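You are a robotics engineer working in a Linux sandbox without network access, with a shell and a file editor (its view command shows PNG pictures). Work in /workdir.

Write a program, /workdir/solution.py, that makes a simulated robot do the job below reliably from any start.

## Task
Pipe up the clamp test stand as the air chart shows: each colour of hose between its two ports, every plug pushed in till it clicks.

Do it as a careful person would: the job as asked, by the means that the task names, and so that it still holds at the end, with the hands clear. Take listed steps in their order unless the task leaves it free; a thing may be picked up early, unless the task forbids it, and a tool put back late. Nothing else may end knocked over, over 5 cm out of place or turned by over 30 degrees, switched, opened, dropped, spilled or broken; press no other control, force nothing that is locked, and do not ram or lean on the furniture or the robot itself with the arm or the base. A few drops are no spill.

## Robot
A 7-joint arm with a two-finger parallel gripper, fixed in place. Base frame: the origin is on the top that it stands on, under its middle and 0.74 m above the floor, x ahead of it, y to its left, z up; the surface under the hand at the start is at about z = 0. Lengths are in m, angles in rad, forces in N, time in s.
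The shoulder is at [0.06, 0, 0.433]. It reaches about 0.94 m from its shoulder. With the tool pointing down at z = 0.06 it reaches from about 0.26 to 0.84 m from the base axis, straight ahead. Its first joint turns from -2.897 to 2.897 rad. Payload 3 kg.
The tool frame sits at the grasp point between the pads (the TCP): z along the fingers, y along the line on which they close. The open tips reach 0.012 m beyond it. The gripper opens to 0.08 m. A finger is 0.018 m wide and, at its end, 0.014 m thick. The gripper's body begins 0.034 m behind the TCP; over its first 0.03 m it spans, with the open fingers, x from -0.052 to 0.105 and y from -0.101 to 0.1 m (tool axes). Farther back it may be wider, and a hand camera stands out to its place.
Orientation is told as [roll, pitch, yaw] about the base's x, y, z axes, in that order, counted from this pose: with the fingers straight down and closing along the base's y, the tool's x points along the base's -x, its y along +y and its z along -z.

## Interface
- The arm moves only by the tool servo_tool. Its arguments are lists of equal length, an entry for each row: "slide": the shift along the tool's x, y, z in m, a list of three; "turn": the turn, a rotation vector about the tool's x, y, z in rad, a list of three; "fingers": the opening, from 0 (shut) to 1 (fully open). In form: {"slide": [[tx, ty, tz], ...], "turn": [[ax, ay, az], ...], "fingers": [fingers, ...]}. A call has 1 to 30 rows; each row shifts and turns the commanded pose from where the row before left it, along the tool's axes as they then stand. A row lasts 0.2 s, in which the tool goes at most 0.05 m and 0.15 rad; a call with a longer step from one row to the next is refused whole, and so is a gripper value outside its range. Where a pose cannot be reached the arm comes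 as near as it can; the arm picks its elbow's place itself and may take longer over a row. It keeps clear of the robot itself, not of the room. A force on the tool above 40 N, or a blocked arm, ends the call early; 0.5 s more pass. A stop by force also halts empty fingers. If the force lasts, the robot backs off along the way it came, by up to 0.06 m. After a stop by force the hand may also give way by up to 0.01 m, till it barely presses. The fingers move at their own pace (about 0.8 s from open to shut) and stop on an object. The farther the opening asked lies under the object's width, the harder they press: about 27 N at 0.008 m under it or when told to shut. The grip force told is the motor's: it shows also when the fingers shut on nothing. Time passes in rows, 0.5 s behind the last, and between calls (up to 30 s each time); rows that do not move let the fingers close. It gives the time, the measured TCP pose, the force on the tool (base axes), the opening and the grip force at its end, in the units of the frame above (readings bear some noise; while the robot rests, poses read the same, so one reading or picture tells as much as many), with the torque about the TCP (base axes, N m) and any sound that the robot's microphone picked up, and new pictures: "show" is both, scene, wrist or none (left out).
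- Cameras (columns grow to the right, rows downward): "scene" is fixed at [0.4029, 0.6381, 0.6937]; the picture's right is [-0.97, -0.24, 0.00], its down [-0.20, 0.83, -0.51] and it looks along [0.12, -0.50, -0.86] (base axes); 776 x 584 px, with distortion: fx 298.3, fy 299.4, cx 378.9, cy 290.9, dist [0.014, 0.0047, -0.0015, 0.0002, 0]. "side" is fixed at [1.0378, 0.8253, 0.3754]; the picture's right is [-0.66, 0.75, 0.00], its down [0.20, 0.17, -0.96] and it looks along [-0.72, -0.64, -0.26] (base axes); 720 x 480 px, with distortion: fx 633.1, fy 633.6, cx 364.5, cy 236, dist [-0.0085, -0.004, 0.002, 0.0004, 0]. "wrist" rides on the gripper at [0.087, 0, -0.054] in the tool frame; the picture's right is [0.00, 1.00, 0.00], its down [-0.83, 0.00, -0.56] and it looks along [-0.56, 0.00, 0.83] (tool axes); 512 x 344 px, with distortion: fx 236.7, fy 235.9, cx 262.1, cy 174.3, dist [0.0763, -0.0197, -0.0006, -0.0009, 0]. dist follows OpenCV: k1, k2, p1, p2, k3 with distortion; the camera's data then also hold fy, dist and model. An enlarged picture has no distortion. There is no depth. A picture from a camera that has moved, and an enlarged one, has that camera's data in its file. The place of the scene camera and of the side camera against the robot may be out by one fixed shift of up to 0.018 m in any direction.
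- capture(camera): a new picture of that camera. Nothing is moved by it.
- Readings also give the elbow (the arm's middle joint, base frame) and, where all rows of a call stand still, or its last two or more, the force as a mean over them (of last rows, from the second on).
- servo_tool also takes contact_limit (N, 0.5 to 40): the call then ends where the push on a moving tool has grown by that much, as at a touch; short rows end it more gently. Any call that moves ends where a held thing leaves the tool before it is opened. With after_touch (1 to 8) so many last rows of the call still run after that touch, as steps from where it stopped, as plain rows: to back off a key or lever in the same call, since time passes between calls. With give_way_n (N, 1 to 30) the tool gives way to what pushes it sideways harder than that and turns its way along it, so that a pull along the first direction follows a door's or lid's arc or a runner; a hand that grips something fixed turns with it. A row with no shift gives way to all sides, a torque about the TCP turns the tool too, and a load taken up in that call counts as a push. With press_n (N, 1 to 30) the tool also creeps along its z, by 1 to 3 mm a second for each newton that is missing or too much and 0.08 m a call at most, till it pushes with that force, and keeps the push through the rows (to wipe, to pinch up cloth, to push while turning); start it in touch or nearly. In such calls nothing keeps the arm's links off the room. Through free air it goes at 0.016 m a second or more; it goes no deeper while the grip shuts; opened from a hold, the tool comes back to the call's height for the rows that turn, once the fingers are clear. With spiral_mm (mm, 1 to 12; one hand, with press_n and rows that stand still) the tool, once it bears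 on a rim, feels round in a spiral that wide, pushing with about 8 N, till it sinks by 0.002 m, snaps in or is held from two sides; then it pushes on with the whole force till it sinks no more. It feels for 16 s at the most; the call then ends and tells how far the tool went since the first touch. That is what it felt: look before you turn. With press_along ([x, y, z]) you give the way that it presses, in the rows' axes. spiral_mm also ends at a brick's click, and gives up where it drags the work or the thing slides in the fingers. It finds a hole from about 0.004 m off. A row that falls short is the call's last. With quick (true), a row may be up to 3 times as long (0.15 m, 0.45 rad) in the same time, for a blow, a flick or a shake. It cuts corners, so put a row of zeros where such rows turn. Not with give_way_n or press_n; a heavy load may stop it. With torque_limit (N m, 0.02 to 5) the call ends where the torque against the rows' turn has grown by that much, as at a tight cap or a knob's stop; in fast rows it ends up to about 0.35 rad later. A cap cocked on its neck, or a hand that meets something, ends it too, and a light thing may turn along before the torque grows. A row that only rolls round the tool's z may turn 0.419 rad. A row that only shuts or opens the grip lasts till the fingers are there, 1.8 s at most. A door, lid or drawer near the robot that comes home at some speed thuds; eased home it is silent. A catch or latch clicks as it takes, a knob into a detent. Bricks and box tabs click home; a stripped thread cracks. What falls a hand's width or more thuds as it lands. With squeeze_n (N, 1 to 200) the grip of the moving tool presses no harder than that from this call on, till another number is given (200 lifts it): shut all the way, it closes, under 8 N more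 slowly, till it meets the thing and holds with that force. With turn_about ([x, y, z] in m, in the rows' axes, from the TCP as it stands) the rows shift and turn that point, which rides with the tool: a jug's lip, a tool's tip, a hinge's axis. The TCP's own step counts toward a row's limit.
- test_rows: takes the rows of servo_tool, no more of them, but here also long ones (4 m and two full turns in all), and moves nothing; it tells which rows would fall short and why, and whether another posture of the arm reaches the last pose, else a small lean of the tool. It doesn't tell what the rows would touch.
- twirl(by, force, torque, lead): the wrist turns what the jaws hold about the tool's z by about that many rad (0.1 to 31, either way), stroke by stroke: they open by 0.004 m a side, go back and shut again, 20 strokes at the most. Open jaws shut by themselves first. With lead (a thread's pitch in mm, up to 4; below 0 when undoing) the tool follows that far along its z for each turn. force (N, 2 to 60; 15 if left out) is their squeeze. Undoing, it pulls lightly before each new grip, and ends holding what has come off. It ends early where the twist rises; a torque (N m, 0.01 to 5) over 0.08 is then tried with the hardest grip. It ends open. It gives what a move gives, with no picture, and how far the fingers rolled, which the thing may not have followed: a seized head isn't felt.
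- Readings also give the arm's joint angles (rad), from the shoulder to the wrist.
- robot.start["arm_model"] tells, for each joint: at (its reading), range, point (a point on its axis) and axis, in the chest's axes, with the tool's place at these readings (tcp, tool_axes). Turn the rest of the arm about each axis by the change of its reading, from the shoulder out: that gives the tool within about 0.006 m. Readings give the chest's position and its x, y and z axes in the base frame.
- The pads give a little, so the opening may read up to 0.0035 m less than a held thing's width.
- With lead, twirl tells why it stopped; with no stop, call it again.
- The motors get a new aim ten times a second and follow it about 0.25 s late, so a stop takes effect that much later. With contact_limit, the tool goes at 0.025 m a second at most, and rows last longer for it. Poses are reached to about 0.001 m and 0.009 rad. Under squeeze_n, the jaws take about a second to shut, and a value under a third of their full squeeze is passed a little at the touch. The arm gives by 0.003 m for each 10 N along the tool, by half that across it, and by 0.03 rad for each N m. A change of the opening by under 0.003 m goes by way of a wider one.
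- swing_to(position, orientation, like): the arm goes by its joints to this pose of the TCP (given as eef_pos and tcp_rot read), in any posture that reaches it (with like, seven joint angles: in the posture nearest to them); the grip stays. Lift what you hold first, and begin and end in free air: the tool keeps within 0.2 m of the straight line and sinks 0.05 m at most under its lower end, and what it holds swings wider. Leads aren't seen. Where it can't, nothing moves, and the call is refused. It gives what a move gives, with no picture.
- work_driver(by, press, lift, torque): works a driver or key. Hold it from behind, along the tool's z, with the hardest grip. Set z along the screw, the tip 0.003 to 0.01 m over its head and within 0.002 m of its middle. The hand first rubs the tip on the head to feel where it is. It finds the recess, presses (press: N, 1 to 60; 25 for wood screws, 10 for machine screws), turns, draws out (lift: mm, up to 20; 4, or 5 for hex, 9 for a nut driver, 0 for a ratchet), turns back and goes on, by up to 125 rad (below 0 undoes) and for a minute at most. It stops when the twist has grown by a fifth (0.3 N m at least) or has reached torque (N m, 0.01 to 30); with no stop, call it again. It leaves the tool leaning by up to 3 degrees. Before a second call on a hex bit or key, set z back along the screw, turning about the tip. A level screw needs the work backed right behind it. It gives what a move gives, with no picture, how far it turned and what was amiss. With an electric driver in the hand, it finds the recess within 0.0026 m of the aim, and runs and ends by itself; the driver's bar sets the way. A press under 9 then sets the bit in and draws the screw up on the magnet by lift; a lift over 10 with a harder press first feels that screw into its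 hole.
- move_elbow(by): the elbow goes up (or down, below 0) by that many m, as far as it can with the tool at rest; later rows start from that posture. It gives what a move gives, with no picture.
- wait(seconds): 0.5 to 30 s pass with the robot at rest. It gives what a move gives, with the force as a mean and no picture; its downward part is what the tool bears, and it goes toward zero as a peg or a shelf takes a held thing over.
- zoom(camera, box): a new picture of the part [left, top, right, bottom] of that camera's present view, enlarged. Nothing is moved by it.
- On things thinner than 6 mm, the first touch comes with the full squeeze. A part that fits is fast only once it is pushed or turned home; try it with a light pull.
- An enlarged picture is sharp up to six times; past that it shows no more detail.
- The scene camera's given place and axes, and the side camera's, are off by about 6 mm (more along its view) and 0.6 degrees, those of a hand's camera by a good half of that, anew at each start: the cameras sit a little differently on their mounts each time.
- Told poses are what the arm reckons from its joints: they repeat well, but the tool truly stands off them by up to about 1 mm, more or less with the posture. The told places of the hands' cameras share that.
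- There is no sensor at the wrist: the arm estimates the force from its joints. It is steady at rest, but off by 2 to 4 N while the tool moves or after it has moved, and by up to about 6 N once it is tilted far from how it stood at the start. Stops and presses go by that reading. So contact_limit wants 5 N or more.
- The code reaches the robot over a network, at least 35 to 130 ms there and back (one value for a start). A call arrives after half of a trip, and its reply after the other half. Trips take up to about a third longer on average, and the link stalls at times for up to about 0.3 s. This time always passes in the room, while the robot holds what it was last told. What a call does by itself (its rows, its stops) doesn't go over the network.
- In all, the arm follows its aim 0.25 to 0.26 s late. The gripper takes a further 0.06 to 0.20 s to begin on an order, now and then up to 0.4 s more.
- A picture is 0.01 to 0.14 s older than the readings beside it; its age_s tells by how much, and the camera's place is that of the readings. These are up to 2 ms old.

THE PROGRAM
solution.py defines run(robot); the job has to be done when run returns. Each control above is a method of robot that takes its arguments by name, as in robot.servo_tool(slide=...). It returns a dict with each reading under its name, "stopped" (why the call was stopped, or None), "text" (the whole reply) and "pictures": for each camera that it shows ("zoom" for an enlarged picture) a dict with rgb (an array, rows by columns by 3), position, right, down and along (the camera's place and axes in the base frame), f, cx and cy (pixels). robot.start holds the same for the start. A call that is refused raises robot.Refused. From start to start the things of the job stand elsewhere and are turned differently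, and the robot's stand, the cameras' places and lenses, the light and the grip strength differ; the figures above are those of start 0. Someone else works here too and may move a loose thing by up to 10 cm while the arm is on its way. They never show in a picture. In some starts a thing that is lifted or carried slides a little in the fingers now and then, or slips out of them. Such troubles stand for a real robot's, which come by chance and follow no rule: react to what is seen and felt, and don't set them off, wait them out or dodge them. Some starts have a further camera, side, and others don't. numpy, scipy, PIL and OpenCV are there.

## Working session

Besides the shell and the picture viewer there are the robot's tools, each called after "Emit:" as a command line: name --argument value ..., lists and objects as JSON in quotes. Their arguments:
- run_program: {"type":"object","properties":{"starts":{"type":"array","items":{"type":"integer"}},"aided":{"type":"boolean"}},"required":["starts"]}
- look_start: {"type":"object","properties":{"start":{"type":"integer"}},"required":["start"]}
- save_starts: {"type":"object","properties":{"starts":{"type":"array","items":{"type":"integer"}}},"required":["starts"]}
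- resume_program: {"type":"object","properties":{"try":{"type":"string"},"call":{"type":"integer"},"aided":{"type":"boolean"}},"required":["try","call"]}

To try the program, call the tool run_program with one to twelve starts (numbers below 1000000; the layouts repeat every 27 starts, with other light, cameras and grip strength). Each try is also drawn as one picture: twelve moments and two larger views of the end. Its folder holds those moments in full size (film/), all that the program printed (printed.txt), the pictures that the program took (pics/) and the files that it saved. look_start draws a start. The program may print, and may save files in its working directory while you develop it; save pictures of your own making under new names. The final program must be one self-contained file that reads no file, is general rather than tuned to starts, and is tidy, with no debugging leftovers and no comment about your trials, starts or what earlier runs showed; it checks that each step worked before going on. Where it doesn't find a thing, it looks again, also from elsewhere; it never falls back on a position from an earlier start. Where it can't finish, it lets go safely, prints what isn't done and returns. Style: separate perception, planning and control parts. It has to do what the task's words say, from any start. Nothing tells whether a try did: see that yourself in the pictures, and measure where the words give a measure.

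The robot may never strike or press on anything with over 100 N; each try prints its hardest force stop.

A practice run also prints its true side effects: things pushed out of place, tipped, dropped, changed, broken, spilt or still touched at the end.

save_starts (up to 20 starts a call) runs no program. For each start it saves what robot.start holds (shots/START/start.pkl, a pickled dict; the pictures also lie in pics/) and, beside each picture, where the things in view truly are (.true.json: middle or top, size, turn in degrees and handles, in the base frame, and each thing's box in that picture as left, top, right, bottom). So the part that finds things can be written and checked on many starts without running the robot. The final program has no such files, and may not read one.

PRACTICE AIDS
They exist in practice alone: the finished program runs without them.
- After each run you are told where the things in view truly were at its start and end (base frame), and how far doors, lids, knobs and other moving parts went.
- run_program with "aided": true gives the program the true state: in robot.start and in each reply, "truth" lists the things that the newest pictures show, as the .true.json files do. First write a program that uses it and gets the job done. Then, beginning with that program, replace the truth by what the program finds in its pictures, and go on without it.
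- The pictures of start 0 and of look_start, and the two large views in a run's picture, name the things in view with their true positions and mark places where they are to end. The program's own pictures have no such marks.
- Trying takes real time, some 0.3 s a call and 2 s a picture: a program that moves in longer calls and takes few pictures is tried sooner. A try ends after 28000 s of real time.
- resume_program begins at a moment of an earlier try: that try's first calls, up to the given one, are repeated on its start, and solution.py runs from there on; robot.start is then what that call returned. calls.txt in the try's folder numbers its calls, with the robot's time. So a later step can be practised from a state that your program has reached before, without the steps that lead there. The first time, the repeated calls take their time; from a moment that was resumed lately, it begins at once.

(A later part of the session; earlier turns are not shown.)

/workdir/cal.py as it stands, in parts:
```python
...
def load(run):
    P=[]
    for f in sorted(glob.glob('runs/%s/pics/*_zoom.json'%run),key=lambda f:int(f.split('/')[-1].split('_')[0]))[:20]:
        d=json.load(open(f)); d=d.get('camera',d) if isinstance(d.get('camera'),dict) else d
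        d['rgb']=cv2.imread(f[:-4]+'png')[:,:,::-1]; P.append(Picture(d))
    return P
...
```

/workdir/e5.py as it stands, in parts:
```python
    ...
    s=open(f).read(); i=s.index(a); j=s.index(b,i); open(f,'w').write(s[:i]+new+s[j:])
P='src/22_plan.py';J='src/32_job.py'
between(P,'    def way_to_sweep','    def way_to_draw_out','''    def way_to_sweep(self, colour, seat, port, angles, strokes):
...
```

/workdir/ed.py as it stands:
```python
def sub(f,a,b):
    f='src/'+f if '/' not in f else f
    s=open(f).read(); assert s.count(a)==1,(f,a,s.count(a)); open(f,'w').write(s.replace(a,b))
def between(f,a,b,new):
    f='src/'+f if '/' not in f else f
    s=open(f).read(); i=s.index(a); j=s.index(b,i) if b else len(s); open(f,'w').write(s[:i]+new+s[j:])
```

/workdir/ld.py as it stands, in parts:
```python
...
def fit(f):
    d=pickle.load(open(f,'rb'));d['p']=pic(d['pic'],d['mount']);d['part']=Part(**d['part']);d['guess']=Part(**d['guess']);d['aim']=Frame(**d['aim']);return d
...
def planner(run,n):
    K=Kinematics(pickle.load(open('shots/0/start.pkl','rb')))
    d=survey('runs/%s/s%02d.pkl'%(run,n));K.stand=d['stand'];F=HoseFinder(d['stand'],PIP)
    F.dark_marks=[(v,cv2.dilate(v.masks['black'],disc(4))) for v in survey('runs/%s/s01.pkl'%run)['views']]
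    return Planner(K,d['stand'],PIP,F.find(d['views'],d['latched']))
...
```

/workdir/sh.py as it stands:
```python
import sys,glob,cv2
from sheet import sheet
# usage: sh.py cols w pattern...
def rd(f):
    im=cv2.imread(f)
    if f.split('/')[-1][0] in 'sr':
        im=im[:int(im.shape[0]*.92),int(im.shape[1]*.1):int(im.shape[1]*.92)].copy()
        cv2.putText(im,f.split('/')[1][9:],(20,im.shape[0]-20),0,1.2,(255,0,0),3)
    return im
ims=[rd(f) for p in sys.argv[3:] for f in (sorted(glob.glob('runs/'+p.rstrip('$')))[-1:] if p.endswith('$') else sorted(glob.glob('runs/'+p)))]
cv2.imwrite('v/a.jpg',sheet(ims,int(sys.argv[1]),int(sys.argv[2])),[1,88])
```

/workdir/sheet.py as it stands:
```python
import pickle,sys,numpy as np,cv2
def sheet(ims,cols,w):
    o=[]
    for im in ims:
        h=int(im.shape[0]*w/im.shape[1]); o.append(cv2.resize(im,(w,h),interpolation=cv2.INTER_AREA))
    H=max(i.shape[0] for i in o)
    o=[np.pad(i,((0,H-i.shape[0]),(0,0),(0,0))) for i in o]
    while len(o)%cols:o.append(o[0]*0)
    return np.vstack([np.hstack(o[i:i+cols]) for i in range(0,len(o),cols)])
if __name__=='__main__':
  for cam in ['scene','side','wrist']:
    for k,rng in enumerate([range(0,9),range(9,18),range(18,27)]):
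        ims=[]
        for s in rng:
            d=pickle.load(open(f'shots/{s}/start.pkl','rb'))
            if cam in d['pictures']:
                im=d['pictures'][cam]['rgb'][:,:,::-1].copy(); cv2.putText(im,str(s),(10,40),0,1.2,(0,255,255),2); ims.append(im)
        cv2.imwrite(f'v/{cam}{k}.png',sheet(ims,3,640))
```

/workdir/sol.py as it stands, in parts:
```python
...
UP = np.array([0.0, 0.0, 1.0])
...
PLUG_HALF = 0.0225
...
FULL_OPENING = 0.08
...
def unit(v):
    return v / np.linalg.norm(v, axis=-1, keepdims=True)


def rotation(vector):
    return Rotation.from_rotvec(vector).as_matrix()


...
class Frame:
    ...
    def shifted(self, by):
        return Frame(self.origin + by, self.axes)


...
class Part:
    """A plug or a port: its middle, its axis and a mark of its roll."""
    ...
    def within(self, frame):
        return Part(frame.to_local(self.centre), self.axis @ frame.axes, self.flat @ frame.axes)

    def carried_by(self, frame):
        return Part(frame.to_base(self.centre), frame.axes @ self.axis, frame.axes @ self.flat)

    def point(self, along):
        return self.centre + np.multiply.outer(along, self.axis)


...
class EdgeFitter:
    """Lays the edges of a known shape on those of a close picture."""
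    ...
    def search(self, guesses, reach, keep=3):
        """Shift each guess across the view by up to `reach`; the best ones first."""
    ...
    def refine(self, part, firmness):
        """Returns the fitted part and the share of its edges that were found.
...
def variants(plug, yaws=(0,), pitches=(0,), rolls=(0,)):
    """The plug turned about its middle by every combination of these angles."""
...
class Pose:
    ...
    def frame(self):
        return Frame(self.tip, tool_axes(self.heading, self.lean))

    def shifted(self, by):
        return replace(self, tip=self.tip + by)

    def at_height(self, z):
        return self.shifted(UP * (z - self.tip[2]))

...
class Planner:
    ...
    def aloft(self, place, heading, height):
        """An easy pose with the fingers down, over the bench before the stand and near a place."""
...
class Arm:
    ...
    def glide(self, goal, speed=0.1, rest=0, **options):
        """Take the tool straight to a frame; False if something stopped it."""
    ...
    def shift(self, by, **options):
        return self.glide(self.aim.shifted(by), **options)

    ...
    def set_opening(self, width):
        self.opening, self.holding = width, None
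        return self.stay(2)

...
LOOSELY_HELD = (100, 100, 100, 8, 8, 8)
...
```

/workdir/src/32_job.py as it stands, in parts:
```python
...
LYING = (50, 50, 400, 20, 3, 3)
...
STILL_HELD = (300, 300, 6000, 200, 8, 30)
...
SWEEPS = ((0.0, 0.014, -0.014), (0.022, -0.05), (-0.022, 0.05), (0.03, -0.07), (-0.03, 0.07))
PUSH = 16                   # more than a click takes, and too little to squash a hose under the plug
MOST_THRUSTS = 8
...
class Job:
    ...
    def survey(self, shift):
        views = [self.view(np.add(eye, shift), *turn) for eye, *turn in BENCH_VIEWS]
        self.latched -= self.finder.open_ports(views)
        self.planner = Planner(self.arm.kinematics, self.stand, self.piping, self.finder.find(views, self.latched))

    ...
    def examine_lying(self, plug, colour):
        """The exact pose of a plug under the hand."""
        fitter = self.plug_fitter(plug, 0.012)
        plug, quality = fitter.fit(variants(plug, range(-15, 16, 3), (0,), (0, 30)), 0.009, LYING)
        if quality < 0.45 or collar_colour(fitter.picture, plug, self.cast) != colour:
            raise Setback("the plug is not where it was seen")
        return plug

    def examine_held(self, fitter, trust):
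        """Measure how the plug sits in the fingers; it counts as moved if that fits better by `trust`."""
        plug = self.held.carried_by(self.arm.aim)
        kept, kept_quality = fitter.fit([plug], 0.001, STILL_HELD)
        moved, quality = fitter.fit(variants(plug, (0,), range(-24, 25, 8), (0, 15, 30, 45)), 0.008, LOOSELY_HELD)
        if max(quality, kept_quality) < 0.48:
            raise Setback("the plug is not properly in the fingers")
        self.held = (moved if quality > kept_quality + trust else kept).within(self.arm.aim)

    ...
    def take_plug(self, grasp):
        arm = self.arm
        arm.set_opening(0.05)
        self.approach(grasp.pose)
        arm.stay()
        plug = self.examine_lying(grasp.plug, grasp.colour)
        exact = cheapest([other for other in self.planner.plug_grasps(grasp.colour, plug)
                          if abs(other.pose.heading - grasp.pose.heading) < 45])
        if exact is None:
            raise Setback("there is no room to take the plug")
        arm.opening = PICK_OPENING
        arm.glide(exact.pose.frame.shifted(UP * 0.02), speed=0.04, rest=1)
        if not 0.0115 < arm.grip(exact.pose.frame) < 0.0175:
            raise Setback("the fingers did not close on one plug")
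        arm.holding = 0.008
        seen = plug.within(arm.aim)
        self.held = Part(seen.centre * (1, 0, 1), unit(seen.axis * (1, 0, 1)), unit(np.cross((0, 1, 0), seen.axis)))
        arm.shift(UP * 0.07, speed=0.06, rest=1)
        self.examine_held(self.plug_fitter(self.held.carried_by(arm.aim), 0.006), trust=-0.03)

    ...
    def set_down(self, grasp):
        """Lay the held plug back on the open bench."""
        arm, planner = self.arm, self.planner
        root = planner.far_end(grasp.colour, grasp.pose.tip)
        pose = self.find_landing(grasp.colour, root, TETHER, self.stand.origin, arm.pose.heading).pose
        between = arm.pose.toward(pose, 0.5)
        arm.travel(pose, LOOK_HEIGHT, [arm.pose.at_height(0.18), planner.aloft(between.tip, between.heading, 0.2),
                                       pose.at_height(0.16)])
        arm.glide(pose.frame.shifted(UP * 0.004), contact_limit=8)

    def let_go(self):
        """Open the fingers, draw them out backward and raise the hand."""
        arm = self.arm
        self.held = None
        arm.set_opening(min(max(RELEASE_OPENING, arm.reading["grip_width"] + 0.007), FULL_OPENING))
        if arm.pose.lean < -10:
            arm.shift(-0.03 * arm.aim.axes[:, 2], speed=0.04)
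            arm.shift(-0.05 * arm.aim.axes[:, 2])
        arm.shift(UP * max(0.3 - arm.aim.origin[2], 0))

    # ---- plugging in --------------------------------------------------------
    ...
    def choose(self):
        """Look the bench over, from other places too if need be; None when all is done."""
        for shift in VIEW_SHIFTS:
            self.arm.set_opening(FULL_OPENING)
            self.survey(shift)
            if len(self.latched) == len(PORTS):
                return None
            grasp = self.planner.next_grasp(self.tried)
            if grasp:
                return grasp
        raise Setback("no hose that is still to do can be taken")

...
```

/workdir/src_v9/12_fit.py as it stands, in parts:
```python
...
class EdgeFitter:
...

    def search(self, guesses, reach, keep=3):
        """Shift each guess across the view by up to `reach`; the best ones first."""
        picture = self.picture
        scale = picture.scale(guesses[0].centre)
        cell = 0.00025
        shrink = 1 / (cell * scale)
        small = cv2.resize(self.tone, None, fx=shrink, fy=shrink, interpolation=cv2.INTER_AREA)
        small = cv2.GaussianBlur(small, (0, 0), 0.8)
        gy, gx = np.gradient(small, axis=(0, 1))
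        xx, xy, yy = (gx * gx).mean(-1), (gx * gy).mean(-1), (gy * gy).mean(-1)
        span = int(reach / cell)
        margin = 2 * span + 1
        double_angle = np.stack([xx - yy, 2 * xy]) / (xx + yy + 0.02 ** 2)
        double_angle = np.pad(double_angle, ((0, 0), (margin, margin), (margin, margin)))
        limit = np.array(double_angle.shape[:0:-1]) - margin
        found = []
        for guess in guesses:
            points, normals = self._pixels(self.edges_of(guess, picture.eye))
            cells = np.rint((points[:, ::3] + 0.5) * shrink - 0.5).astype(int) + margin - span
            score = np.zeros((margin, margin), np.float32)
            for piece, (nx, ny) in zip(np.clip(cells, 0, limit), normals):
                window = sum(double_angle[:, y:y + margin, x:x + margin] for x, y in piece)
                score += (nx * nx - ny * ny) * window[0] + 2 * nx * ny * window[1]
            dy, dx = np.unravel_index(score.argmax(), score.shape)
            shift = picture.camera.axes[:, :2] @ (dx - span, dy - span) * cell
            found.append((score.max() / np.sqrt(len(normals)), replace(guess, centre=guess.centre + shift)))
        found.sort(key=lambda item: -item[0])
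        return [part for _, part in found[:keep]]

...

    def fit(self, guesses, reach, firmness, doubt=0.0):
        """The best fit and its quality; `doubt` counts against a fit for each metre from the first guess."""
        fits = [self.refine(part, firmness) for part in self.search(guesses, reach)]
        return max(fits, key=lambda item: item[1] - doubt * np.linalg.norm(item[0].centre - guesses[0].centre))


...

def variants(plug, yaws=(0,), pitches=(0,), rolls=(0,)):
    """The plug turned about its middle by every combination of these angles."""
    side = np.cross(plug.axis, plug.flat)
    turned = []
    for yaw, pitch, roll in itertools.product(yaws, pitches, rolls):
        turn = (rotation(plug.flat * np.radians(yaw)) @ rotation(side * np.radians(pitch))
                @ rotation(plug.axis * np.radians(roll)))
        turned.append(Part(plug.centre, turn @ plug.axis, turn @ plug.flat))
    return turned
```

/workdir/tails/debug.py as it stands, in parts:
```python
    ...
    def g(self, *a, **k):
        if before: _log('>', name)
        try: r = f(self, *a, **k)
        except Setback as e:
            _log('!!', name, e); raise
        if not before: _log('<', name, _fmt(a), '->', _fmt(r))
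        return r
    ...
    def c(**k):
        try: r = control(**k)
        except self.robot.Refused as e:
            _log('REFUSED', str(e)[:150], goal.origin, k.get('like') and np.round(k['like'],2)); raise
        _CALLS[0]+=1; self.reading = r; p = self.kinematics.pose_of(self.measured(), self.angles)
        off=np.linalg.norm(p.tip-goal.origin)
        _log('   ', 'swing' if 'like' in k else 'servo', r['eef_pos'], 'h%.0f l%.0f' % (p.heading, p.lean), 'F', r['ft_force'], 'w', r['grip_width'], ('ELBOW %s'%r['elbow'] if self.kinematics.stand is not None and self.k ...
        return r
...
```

```bash
cd /workdir && R=036_start184; python sh.py 4 480 $R/f019.jpg $R/f021.jpg $R/f042.jpg $R/f044.jpg $R/f065.jpg $R/f067.jpg $R/f073.jpg $R/f085.jpg; grep -c -E "w 0.01(2[0-9]|3[0-3]) " runs/03[46]*/log.txt runs/028*/log.txt runs/024*/log.txt | tr '\n' ' '
```

```text
runs/034_start162/log.txt:0 runs/034_start163/log.txt:140 runs/034_start164/log.txt:33 runs/034_start165/log.txt:60 runs/034_start167/log.txt:0 runs/034_start169/log.txt:18 runs/034_start171/log.txt:75 runs/034_start174/log.txt:0 runs/034_start175/log.txt:33 runs/034_start176/log.txt:41 runs/036_start163/log.txt:17 runs/036_start177/log.txt:0 runs/036_start178/log.txt:43 runs/036_start179/log.txt:27 runs/036_start180/log.txt:16 runs/036_start181/log.txt:27 runs/036_start182/log.txt:0 runs/036_start183/log.txt:0 runs/036_start184/log.txt:161 runs/036_start185/log.txt:0 runs/028_start139/log.txt:0 runs/028_start141/log.txt:0 runs/028_start143/log.txt:22 runs/028_start145/log.txt:0 runs/028_start146/log.txt:18 runs/028_start148/log.txt:309 runs/028_start151/log.txt:44 runs/028_start155/log.txt:63 runs/028_start156/log.txt:19 runs/024_start110/log.txt:3 runs/024_start112/log.txt:9 runs/024_start113/log.txt:50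 runs/024_start115/log.txt:1 runs/024_start116/log.txt:25 runs/024_start117/log.txt:9 runs/024_start119/log.txt:0 runs/024_start121/log.txt:25 runs/024_start127/log.txt:11 runs/024_start132/log.txt:15 runs/024_start133/log.txt:0 runs/024_start134/log.txt:4 
```

View /workdir/v/a.jpg

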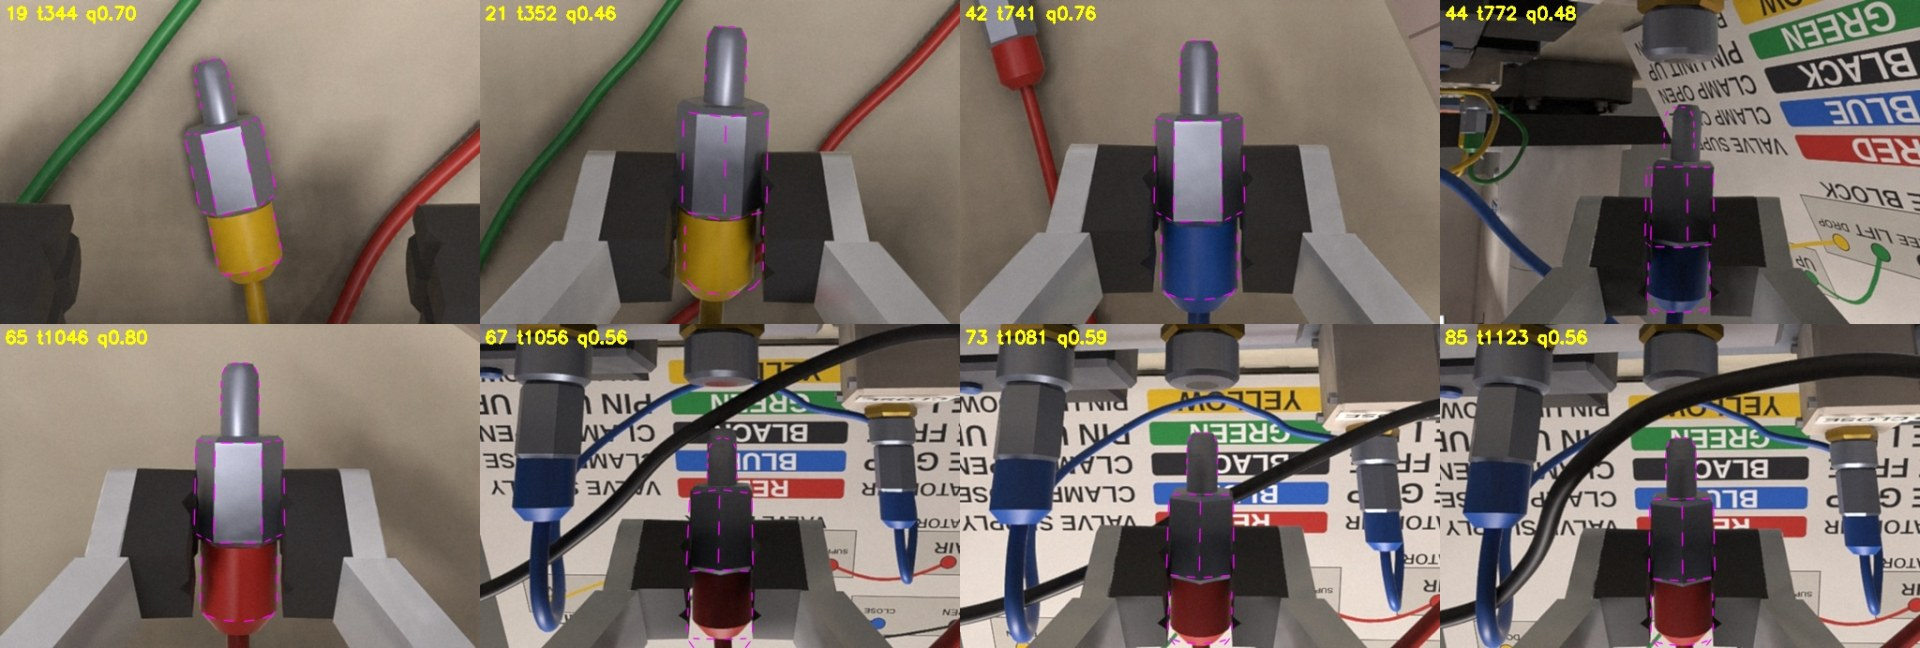

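```bash
cd /workdir && cat > hf.py <<'EOF'
from ld import *
import multiprocessing as mp, re
def one(run):
    out=[]
    L=re.findall(r'c(\d+) fit (\d+) (\w+)_edges',open(run+'/log.txt').read())
    for k in range(len(L)-1):
        if L[k][0]==L[k+1][0] and L[k][2]==L[k+1][2]=='plug':
            i=int(L[k][1]); d=fit('%s/f%03d.pkl'%(run,i)); F=EdgeFitter(d['p'],plug_edges)
            atport=k+2<len(L) and L[k+2][2]=='port'
            t=time.time()
            C=[F.refine(g,LOOSELY_HELD) for g in F.search(variants(d['guess'],(0,),range(-24,25,8),(0,15,30,45)),.008,14)]
            def s(p,q):
                h=p.within(d['aim']); return [q,*h.centre*1000,np.degrees(np.arctan2(h.axis[0],h.axis[2])),*h.point(PLUG_HALF)*1000]
            b=max(C,key=lambda c:c[1]); again=F.refine(b[0],LOOSELY_HELD)
            out.append(dict(i=i,atport=atport,kept=s(d['part'],d['q']),guess=s(d['guess'],0),C=np.array([s(*c) for c in C]),again=s(*again),t=time.time()-t))
    return run,out
if __name__=='__main__':
    R=sorted(glob.glob('runs/036*')+glob.glob('runs/034*')+glob.glob('runs/028*'))
    with mp.Pool(2) as p: res=dict(p.map(one,R,1))
    pickle.dump(res,open('hf.pkl','wb'))
    n=0
    for run,L in res.items():
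        for o in L:
            n+=1;C=o['C'];a=C[:3][C[:3,0].argmax()];k=C[:,0].argmax();b=C[k]
            if b[0]>a[0]+.04: print(run[5:],o['i'],'P' if o['atport'] else ' ','kept',np.array(o['kept'])[[0,4]],'3:',a[:5],k,b[:5])
    print(n,np.mean([o['t'] for L in res.values() for o in L]))
EOF
time OMP_NUM_THREADS=1 python hf.py
```

```text
028_start141 19 P kept [ 0.74 43.63] 3: [ 0.71 -1.76  0.22  9.91 43.29] 6 [ 0.77 -2.89  0.23 10.45 42.31]
028_start141 61 P kept [ 0.72 44.47] 3: [ 0.75  1.17  0.12 12.63 44.19] 11 [ 0.79  0.47  0.15 13.01 43.11]
028_start145 34 P kept [ 0.55 45.83] 3: [ 0.59  1.51  0.27 10.56 47.09] 6 [ 0.69  0.14  0.27 11.33 45.57]
028_start146 20   kept [ 0.33 44.94] 3: [ 0.42  1.7  -0.28 15.33 64.58] 5 [ 0.49  1.86 -0.3  15.26 65.44]
028_start148 10 P kept [ 0.68 42.01] 3: [ 0.73 -3.21  0.35 16.33 41.83] 10 [ 0.77 -3.76  0.4  16.62 40.6 ]
028_start148 22 P kept [ 0.46 53.2 ] 3: [ 0.6   4.11  0.74 13.22 56.2 ] 6 [ 0.74  2.35  0.82 14.3  54.57]
028_start148 38   kept [ 0.39 44.98] 3: [ 0.51 -0.84 -0.15 11.44 37.24] 3 [ 0.68 -4.85 -0.14 15.66 50.4 ]
034_start162 10 P kept [ 0.52 53.18] 3: [ 0.64  0.76  0.32 12.87 54.89] 3 [ 0.71  1.78  0.34 12.61 57.03]
034_start163 46   kept [ 0.29 52.98] 3: [ 0.44 -0.13 -0.24 14.77 53.92] 4 [ 0.52  0.35  0.75 14.6  66.16]
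034_start163 57   kept [ 0.43 56.41] 3: [ 0.41  1.57  0.94 13.84 45.69] 3 [ 0.48  1.78  2.2  13.42 56.31]
034_start163 76 P kept [ 0.5  54.21] 3: [ 0.52  0.22  2.09 11.11 53.21] 3 [ 0.63 -1.12  2.29 12.66 46.94]
034_start164 55 P kept [ 0.51 44.68] 3: [ 0.45 -0.33 -0.21 12.47 44.01] 3 [ 0.53 -0.35 -0.19 12.49 43.51]
034_start171 13 P kept [ 0.54 47.28] 3: [ 0.61  1.78 -0.18 15.65 43.06] 5 [ 0.71  0.55 -0.41 17.13 53.88]
034_start171 16 P kept [ 0.51 47.38] 3: [ 0.55  1.94  0.46 15.68 47.85] 8 [ 0.74  0.14  0.4  18.02 52.06]
034_start174 8   kept [ 0.47 45.13] 3: [ 0.51 -2.26  0.79 14.42 45.51] 8 [ 0.68 -2.26  0.24 14.48 42.05]
036_start181 58 P kept [ 0.7  45.99] 3: [ 0.66  0.04 -0.27 12.28 45.79] 10 [ 0.73 -0.86 -0.26 12.77 44.79]
036_start184 20   kept [ 0.43 52.93] 3: [ 0.46  3.02  0.22 12.34 53.58] 3 [ 0.74  2.42 -0.55 13.07 53.84]
036_start184 66 P kept [ 0.32 45.59] 3: [ 0.56 -0.68 -1.52 12.35 28.42] 3 [ 0.7  -2.02 -1.35 16.   47.6 ]
677 0.23729998427972837
real	1m23.913s
user	2m43.235s
sys	0m0.713s
```

```bash
cd /workdir && cat > hf2.py <<'EOF'
from ld import *
import multiprocessing as mp
res=pickle.load(open('hf.pkl','rb'))
def one(run):
    out=[]
    for o in res[run]:
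        d=fit('%s/f%03d.pkl'%(run,o['i'])); F=EdgeFitter(d['p'],plug_edges); g=d['guess']; view=unit(g.centre-d['p'].eye)
        def s(p,q):
            h=p.within(d['aim']); return [q,*h.centre*1000,np.degrees(np.arctan2(h.axis[0],h.axis[2])),*h.point(PLUG_HALF)*1000]
        o['D']=np.array([s(*F.refine(x,LOOSELY_HELD)) for dz in (-.004,.004) for x in F.search(variants(replace(g,centre=g.centre+dz*view),(0,),range(-24,25,8),(0,15,30,45)),.008,6)])
        out.append(o)
    return run,out
if __name__=='__main__':
    with mp.Pool(2) as p: res=dict(p.map(one,list(res),1))
    for run,L in res.items():
        for o in L:
            a=o['C'][o['C'][:,0].argmax()];b=o['D'][o['D'][:,0].argmax()]
            if b[0]>a[0]+.04: print(run[5:],o['i'],'P' if o['atport'] else ' ','kept',np.array(o['kept'])[[0,4]],a[:5],b[:5])
EOF
time OMP_NUM_THREADS=1 python hf2.py
```

```text
028_start139 22 P kept [ 0.71 52.97] [ 0.72  3.4   0.65 13.2  54.19] [ 0.77  2.5   0.68 13.76 52.8 ]
028_start143 8   kept [ 0.45 44.94] [ 0.7  -0.27 -0.01 13.34 48.06] [ 0.8  -0.3  -0.26 13.31 47.59]
028_start145 10 P kept [ 0.64 52.57] [ 0.64 -1.    0.3  13.49 52.46] [ 0.68 -2.03  0.3  14.1  51.15]
028_start148 94 P kept [ 0.56 46.17] [ 0.74 -0.33 -0.26 11.62 45.02] [ 0.78 -1.04 -0.25 12.04 43.64]
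028_start148 205 P kept [ 0.47 44.85] [ 0.59 -1.61  0.63 11.35 46.44] [ 0.74 -3.72  0.52 13.95 50.41]
028_start148 211 P kept [ 0.55 44.06] [ 0.63 -1.44  1.14 12.19 48.03] [ 0.79 -3.34  1.   14.53 51.75]
028_start148 217 P kept [ 0.49 47.28] [ 0.57 -1.94  0.79 13.03 40.21] [ 0.72 -3.51  0.72 14.77 51.39]
028_start148 220 P kept [ 0.58 47.22] [ 0.63 -2.65  0.69 14.03 45.98] [ 0.8  -3.68  0.7  14.27 51.1 ]
028_start151 10 P kept [ 0.4  46.03] [ 0.55 -0.67 -0.7  14.74 40.9 ] [ 0.68 -4.34 -0.4  18.92 46.68]
028_start151 13 P kept [ 0.4 41.2] [ 0.55 -1.17 -0.54 16.79 33.17] [ 0.6  -3.05 -1.02 18.18 48.21]
028_start151 16 P kept [ 0.41 41.87] [ 0.48 -0.13 -0.05 13.81 39.68] [ 0.69 -3.01  0.17 16.98 52.36]
028_start151 58 P kept [ 0.47 45.56] [ 0.52 -0.88  0.38 13.49 44.46] [ 0.75 -3.2   0.36 14.47 46.52]
028_start151 70 P kept [ 0.63 45.89] [ 0.66 -1.22  0.65 13.4  45.3 ] [ 0.71 -2.31  0.62 13.96 43.41]
028_start155 10 P kept [ 0.72 50.73] [ 0.69 -0.02 -0.33 13.8  50.67] [ 0.83 -0.16 -0.51 13.94 51.72]
028_start155 52 P kept [ 0.67 45.44] [ 0.67  1.82 -0.09 12.24 45.  ] [ 0.72  1.15 -0.11 12.62 44.52]
034_start162 10 P kept [ 0.52 53.18] [ 0.71  1.78  0.34 12.61 57.03] [ 0.76  1.15  0.32 12.94 56.46]
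034_start163 7 P kept [ 0.26 44.62] [ 0.48 -1.59  1.71 13.75 69.56] [ 0.55 -1.12  1.89 12.75 66.13]
034_start163 65   kept [ 0.3  43.63] [ 0.44 -1.62  1.53 12.69 54.76] [ 0.51  2.56  1.75  9.61 55.9 ]
034_start163 79 P kept [ 0.35 54.15] [ 0.56  1.78  2.22 10.09 59.06] [ 0.6   1.38  2.31 10.55 59.62]
034_start163 82 P kept [ 0.46 59.01] [ 0.6   0.13  0.87 12.07 59.19] [ 0.7   0.09  0.93 11.55 64.92]
034_start163 85 P kept [ 0.58 59.28] [ 0.55  1.85  0.37 12.15 60.54] [ 0.65  1.12  0.38 11.99 63.83]
034_start164 19 P kept [ 0.49 52.44] [ 0.49  0.03  0.01 12.06 56.56] [ 0.62  0.28  0.04 12.6  53.31]
034_start165 32   kept [ 0.3 45. ] [ 0.69  2.44 -0.03  8.43 55.27] [ 0.74  2.39 -0.03  8.45 55.32]
034_start171 13 P kept [ 0.54 47.28] [ 0.71  0.55 -0.41 17.13 53.88] [ 0.8   0.57 -0.19 17.07 53.45]
034_start171 19 P kept [ 0.46 47.39] [ 0.59  1.78  0.11 17.27 51.79] [ 0.78  0.49  0.33 18.78 53.32]
034_start171 22 P kept [ 0.47 49.08] [ 0.62  1.61 -0.34 19.22 54.48] [ 0.77  1.64 -0.12 19.2  54.57]
034_start174 8   kept [ 0.47 45.13] [ 0.68 -2.26  0.24 14.48 42.05] [ 0.86 -2.35  0.21 14.53 45.92]
034_start174 22 P kept [ 0.75 45.92] [ 0.74  0.64  0.22 13.31 46.13] [ 0.82 -0.26  0.22 13.8  44.79]
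034_start174 28 P kept [ 0.6  44.92] [ 0.65 -1.1   0.85 11.9  45.82] [ 0.69 -2.3   0.71 12.5  43.33]
034_start175 46 P kept [ 0.48 45.08] [ 0.68 -1.86 -0.21 15.05 43.96] [ 0.72 -2.84  0.05 15.52 41.97]
036_start184 14   kept [ 0.41 45.02] [ 0.63 -2.62 -1.15 15.29 45.28] [ 0.77 -2.65 -0.96 15.33 45.37]
036_start184 43   kept [ 0.3  45.94] [ 0.48 -0.51 -0.94 13.43 39.85] [ 0.69 -2.84  0.34 16.93 47.13]
036_start184 48 P kept [ 0.57 45.1 ] [ 0.69 -0.28 -1.58 14.6  46.64] [ 0.76 -0.34 -1.37 14.57 46.11]
036_start184 75 P kept [ 0.51 40.78] [ 0.51  1.59 -0.97 12.29 42.76] [ 0.56  1.82 -0.95 12.1  49.91]
036_start184 84 P kept [ 0.56 40.27] [ 0.56  2.39 -0.98 13.08 41.41] [ 0.61  0.01 -1.19 15.83 45.21]
036_start185 28 P kept [ 0.62 44.93] [ 0.66 -1.41  0.58 12.94 45.02] [ 0.72 -1.57  0.53 13.03 44.75]
real	1m29.376s
user	2m51.191s
sys	0m1.804s
```

```bash
cd /workdir && python - <<'EOF'
from ed import *
between('12_fit.py','def variants(plug',None,'''def variants(plug, yaws=(0,), pitches=(0,), rolls=(0,), lifts=(0.0,)):
    """The plug turned about its middle, and shifted square to its flat, by every combination of these."""
    side = np.cross(plug.axis, plug.flat)
    turned = []
    for yaw, pitch, roll, lift in itertools.product(yaws, pitches, rolls, lifts):
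        turn = (rotation(plug.flat * np.radians(yaw)) @ rotation(side * np.radians(pitch))
                @ rotation(plug.axis * np.radians(roll)))
        turned.append(Part(plug.centre + lift * plug.flat, turn @ plug.axis, turn @ plug.flat))
    return turned


def between_pads(plug):
    """A plug, given in the tool's frame, as the shut fingers centre and square it."""
    return Part(plug.centre * (1, 0, 1), unit(plug.axis * (1, 0, 1)), unit(np.cross((0, 1, 0), plug.axis)))


''')
sub('12_fit.py','def search(self, guesses, reach, keep=3):','def search(self, guesses, reach, keep):')
sub('12_fit.py','firmness, doubt=0.0):','firmness, keep=3, doubt=0.0):')
sub('12_fit.py','self.search(guesses, reach)]','self.search(guesses, reach, keep)]')
sub('32_job.py','''        plug = self.held.carried_by(self.arm.aim)
        kept, kept_quality = fitter.fit([plug], 0.001, STILL_HELD)
        moved, quality = fitter.fit(variants(plug, (0,), range(-24, 25, 8), (0, 15, 30, 45)), 0.008, LOOSELY_HELD)
''','''        tool = self.arm.aim
        kept, kept_quality = fitter.fit([self.held.carried_by(tool)], 0.001, STILL_HELD)
        guesses = variants(between_pads(self.held).carried_by(tool), pitches=range(-24, 25, 8),
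                           rolls=(0, 15, 30, 45), lifts=(0.0, -0.0035, 0.0035))
        moved, quality = fitter.fit(guesses, 0.008, LOOSELY_HELD, keep=20)
''')
sub('32_job.py','else kept).within(self.arm.aim)','else kept).within(tool)')
sub('32_job.py','''        seen = plug.within(arm.aim)
        self.held = Part(seen.centre * (1, 0, 1), unit(seen.axis * (1, 0, 1)), unit(np.cross((0, 1, 0), seen.axis)))
''','''        self.held = between_pads(plug.within(arm.aim))
''')
sub('32_job.py','variants(plug, range(-15, 16, 3), (0,), (0, 30)), 0.009, LYING)','variants(plug, yaws=range(-15, 16, 3), rolls=(0, 30)), 0.009, LYING, keep=6)')
sub('32_job.py','''        arm.glide(pose.frame.shifted(UP * 0.004), contact_limit=8)
''','''        arm.glide(pose.frame.shifted(UP * 0.004), speed=0.008, contact_limit=8)
''')
sub('32_job.py','''        arm.shift(UP * max(0.3 - arm.aim.origin[2], 0))
''','''        arm.shift(UP * max(0.15 - arm.aim.origin[2], 0))
        self.rise_free()

    def rise_free(self):
        """Go up gently; if a hose on a finger holds the hand back, turn both ways till it slips off."""
        arm = self.arm
        top = arm.pose.at_height(max(arm.pose.tip[2], 0.34))
        for pose in [top] + [self.planner.aloft(top.tip, top.heading + turn, 0.36) for turn in SHEDDING_TURNS]:
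            if arm.glide(pose.frame, contact_limit=8):
                return
            arm.glide(arm.pose.at_height(max(arm.pose.tip[2] - 0.04, 0.15)).frame)
''')
sub('32_job.py','PUSH = 16 ','SHEDDING_TURNS = (-80, 80, -130, 130)\nPUSH = 16 ')
sub('32_job.py','''            self.arm.set_opening(FULL_OPENING)
            self.survey(shift)
''','''            self.arm.set_opening(FULL_OPENING)
            try:
                self.survey(shift)
            except Setback as setback:
                print(f"While looking: {setback}.")
                continue
''')
EOF
./build.sh tails/debug.py; awk 'length>120{print FILENAME": "FNR}' src/*
cat > hf3.py <<'EOF'
from ld import *
import multiprocessing as mp
res=pickle.load(open('hf.pkl','rb'))
def one(run):
    out=[]
    for o in res[run]:
        d=fit('%s/f%03d.pkl'%(run,o['i'])); F=EdgeFitter(d['p'],plug_edges); tool=d['aim']
        def s(p,q):
            h=p.within(d['aim']); return np.array([q,*h.centre*1000,np.degrees(np.arctan2(h.axis[0],h.axis[2])),*h.point(PLUG_HALF)*1000])
        t=time.time()
        G=variants(between_pads(d['guess'].within(tool)).carried_by(tool), pitches=range(-24, 25, 8),rolls=(0, 15, 30, 45), lifts=(0.0, -0.0035, 0.0035))
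        r=F.fit(G,.008,LOOSELY_HELD,keep=20); o['N']=s(*r); o['t']=time.time()-t; o['N2']=s(*F.refine(r[0],LOOSELY_HELD))
        out.append(o)
    return run,out
if __name__=='__main__':
    with mp.Pool(2) as p: res=dict(p.map(one,list(res),1))
    pickle.dump(res,open('hf3.pkl','wb'))
    A=[o for L in res.values() for o in L]
    d=np.array([o['N'][0]-o['C'][:3,0].max() for o in A]);print(np.percentile(d,[0,1,10,50,90,95,99]),np.mean([o['t'] for o in A]),np.percentile([o['N2'][0]-o['N'][0] for o in A],[1,50,99]))
    print(np.percentile([max(o['N'][0],o['kept'][0]) for o in A],[0,1,2,5,50]))
    for run,L in res.items():
        for o in L:
            a=o['C'][o['C'][:3,0].argmax()];k=np.array(o['kept']);n=o['N']
            if o['atport'] and n[0]>k[0]+.1 and not a[0]>k[0]+.1: print(run[5:],o['i'],k[:5],n[:5])
EOF
time OMP_NUM_THREADS=1 python hf3.py
```

```text
[-0.2  -0.01 -0.    0.    0.04  0.1   0.21] 0.4381576309880266 [-0.07 -0.    0.02]
[0.46 0.56 0.61 0.64 0.78]
028_start145 34 [ 0.55 -0.98  0.26 12.14 45.83] [ 0.67  0.11  0.27 11.34 45.52]
028_start148 40 [ 0.5  -0.63  1.22 11.53 37.23] [ 0.7  -4.35  0.94 15.53 50.57]
028_start148 43 [ 0.5   0.08  0.65 12.   37.2 ] [ 0.69 -4.32  0.75 16.76 53.04]
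028_start148 112 [ 0.58  0.47  0.5  13.49 43.7 ] [ 0.69  0.73  0.67 13.45 45.75]
028_start148 118 [ 0.66 -1.35  0.35 12.11 43.73] [ 0.76 -0.77  0.33 11.49 42.2 ]
028_start148 211 [ 0.55 -1.84  1.09 13.51 44.06] [ 0.79 -3.34  1.   14.53 51.76]
028_start148 217 [ 0.49 -2.24  0.73 13.6  47.28] [ 0.72 -3.45  0.87 14.71 51.19]
028_start148 220 [ 0.58 -2.08  0.66 13.69 47.22] [ 0.8  -3.67  0.7  14.27 51.14]
028_start151 16 [ 0.41 -0.28 -0.   13.85 41.87] [ 0.69 -3.    0.17 16.98 52.4 ]
028_start151 58 [ 0.47 -0.2   0.41 13.12 45.56] [ 0.74 -3.18  0.36 14.45 46.57]
034_start163 76 [ 0.5  -0.44  2.08 11.76 54.21] [ 0.71 -1.42  2.   12.81 46.04]
034_start163 88 [ 0.48 -0.57  1.92 11.52 59.35] [ 0.61  1.75  2.2  10.05 70.86]
034_start165 37 [ 0.53  2.79 -0.58  9.08 58.88] [ 0.73  4.28 -0.39  8.04 66.71]
034_start165 40 [ 0.55  2.93 -0.13  9.13 58.82] [ 0.7   4.29 -0.05  8.23 67.19]
034_start165 43 [ 0.54  2.44 -0.42  8.78 58.77] [ 0.71  4.09 -0.35  7.42 66.66]
034_start169 58 [ 0.45 -2.04  0.4  12.18 44.77] [ 0.57 -1.18  0.41 11.68 43.43]
034_start171 13 [ 0.54  1.98 -0.21 15.42 47.28] [ 0.8   0.58 -0.19 17.06 53.48]
034_start171 16 [ 0.51  2.13  0.49 15.57 47.38] [ 0.74  0.13  0.4  18.02 52.06]
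034_start175 22 [ 0.64 -2.1   0.18 14.58 45.09] [ 0.78 -1.97  0.19 14.44 43.68]
034_start176 4 [ 0.76 -0.46 -0.68 12.43 45.32] [ 0.87 -1.35 -0.68 12.98 43.96]
036_start163 49 [ 0.7   0.5   0.36 12.78 40.96] [ 0.8   0.04  0.38 13.06 40.03]
036_start179 37 [ 0.71  0.77 -0.18 12.56 43.49] [ 0.81  0.39 -0.16 12.82 44.35]
036_start184 72 [ 0.55  1.01 -0.92 13.41 40.76] [ 0.71 -0.72 -0.83 15.38 53.33]
036_start184 75 [ 0.51  0.84 -0.98 13.12 40.78] [ 0.67 -0.66 -0.87 14.92 53.62]
036_start184 81 [ 0.49  2.54 -1.21 13.22 40.16] [ 0.66  0.61 -1.12 15.43 56.01]
036_start184 84 [ 0.56  2.36 -0.98 13.04 40.27] [ 0.77  0.29 -0.85 15.35 54.6 ]
036_start185 28 [ 0.62 -1.83  0.52 13.21 44.93] [ 0.72 -1.55  0.54 13.02 44.71]
real	2m36.900s
user	5m3.985s
sys	0m0.927s
```

```bash
cd /workdir && python - <<'EOF'
from ld import *
res=pickle.load(open('hf3.pkl','rb'))
for run,L in res.items():
    for o in L:
        if o['N'][0]<o['C'][:3,0].max()-.03: print(run,o['i'],o['atport'],np.array(o['kept'])[:5],o['C'][o['C'][:3,0].argmax()][:5],o['N'][:5],np.array(o['guess'])[:5])
EOF
cp -r src src_v10
```

```text
runs/036_start177 22 True [ 0.74 -1.11  1.54 16.07 46.67] [ 0.79 -1.53  1.52 16.37 46.79] [ 0.59 -1.48  2.73 16.42 47.21] [ 0.   -2.2   0.9  15.11 46.57]
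```

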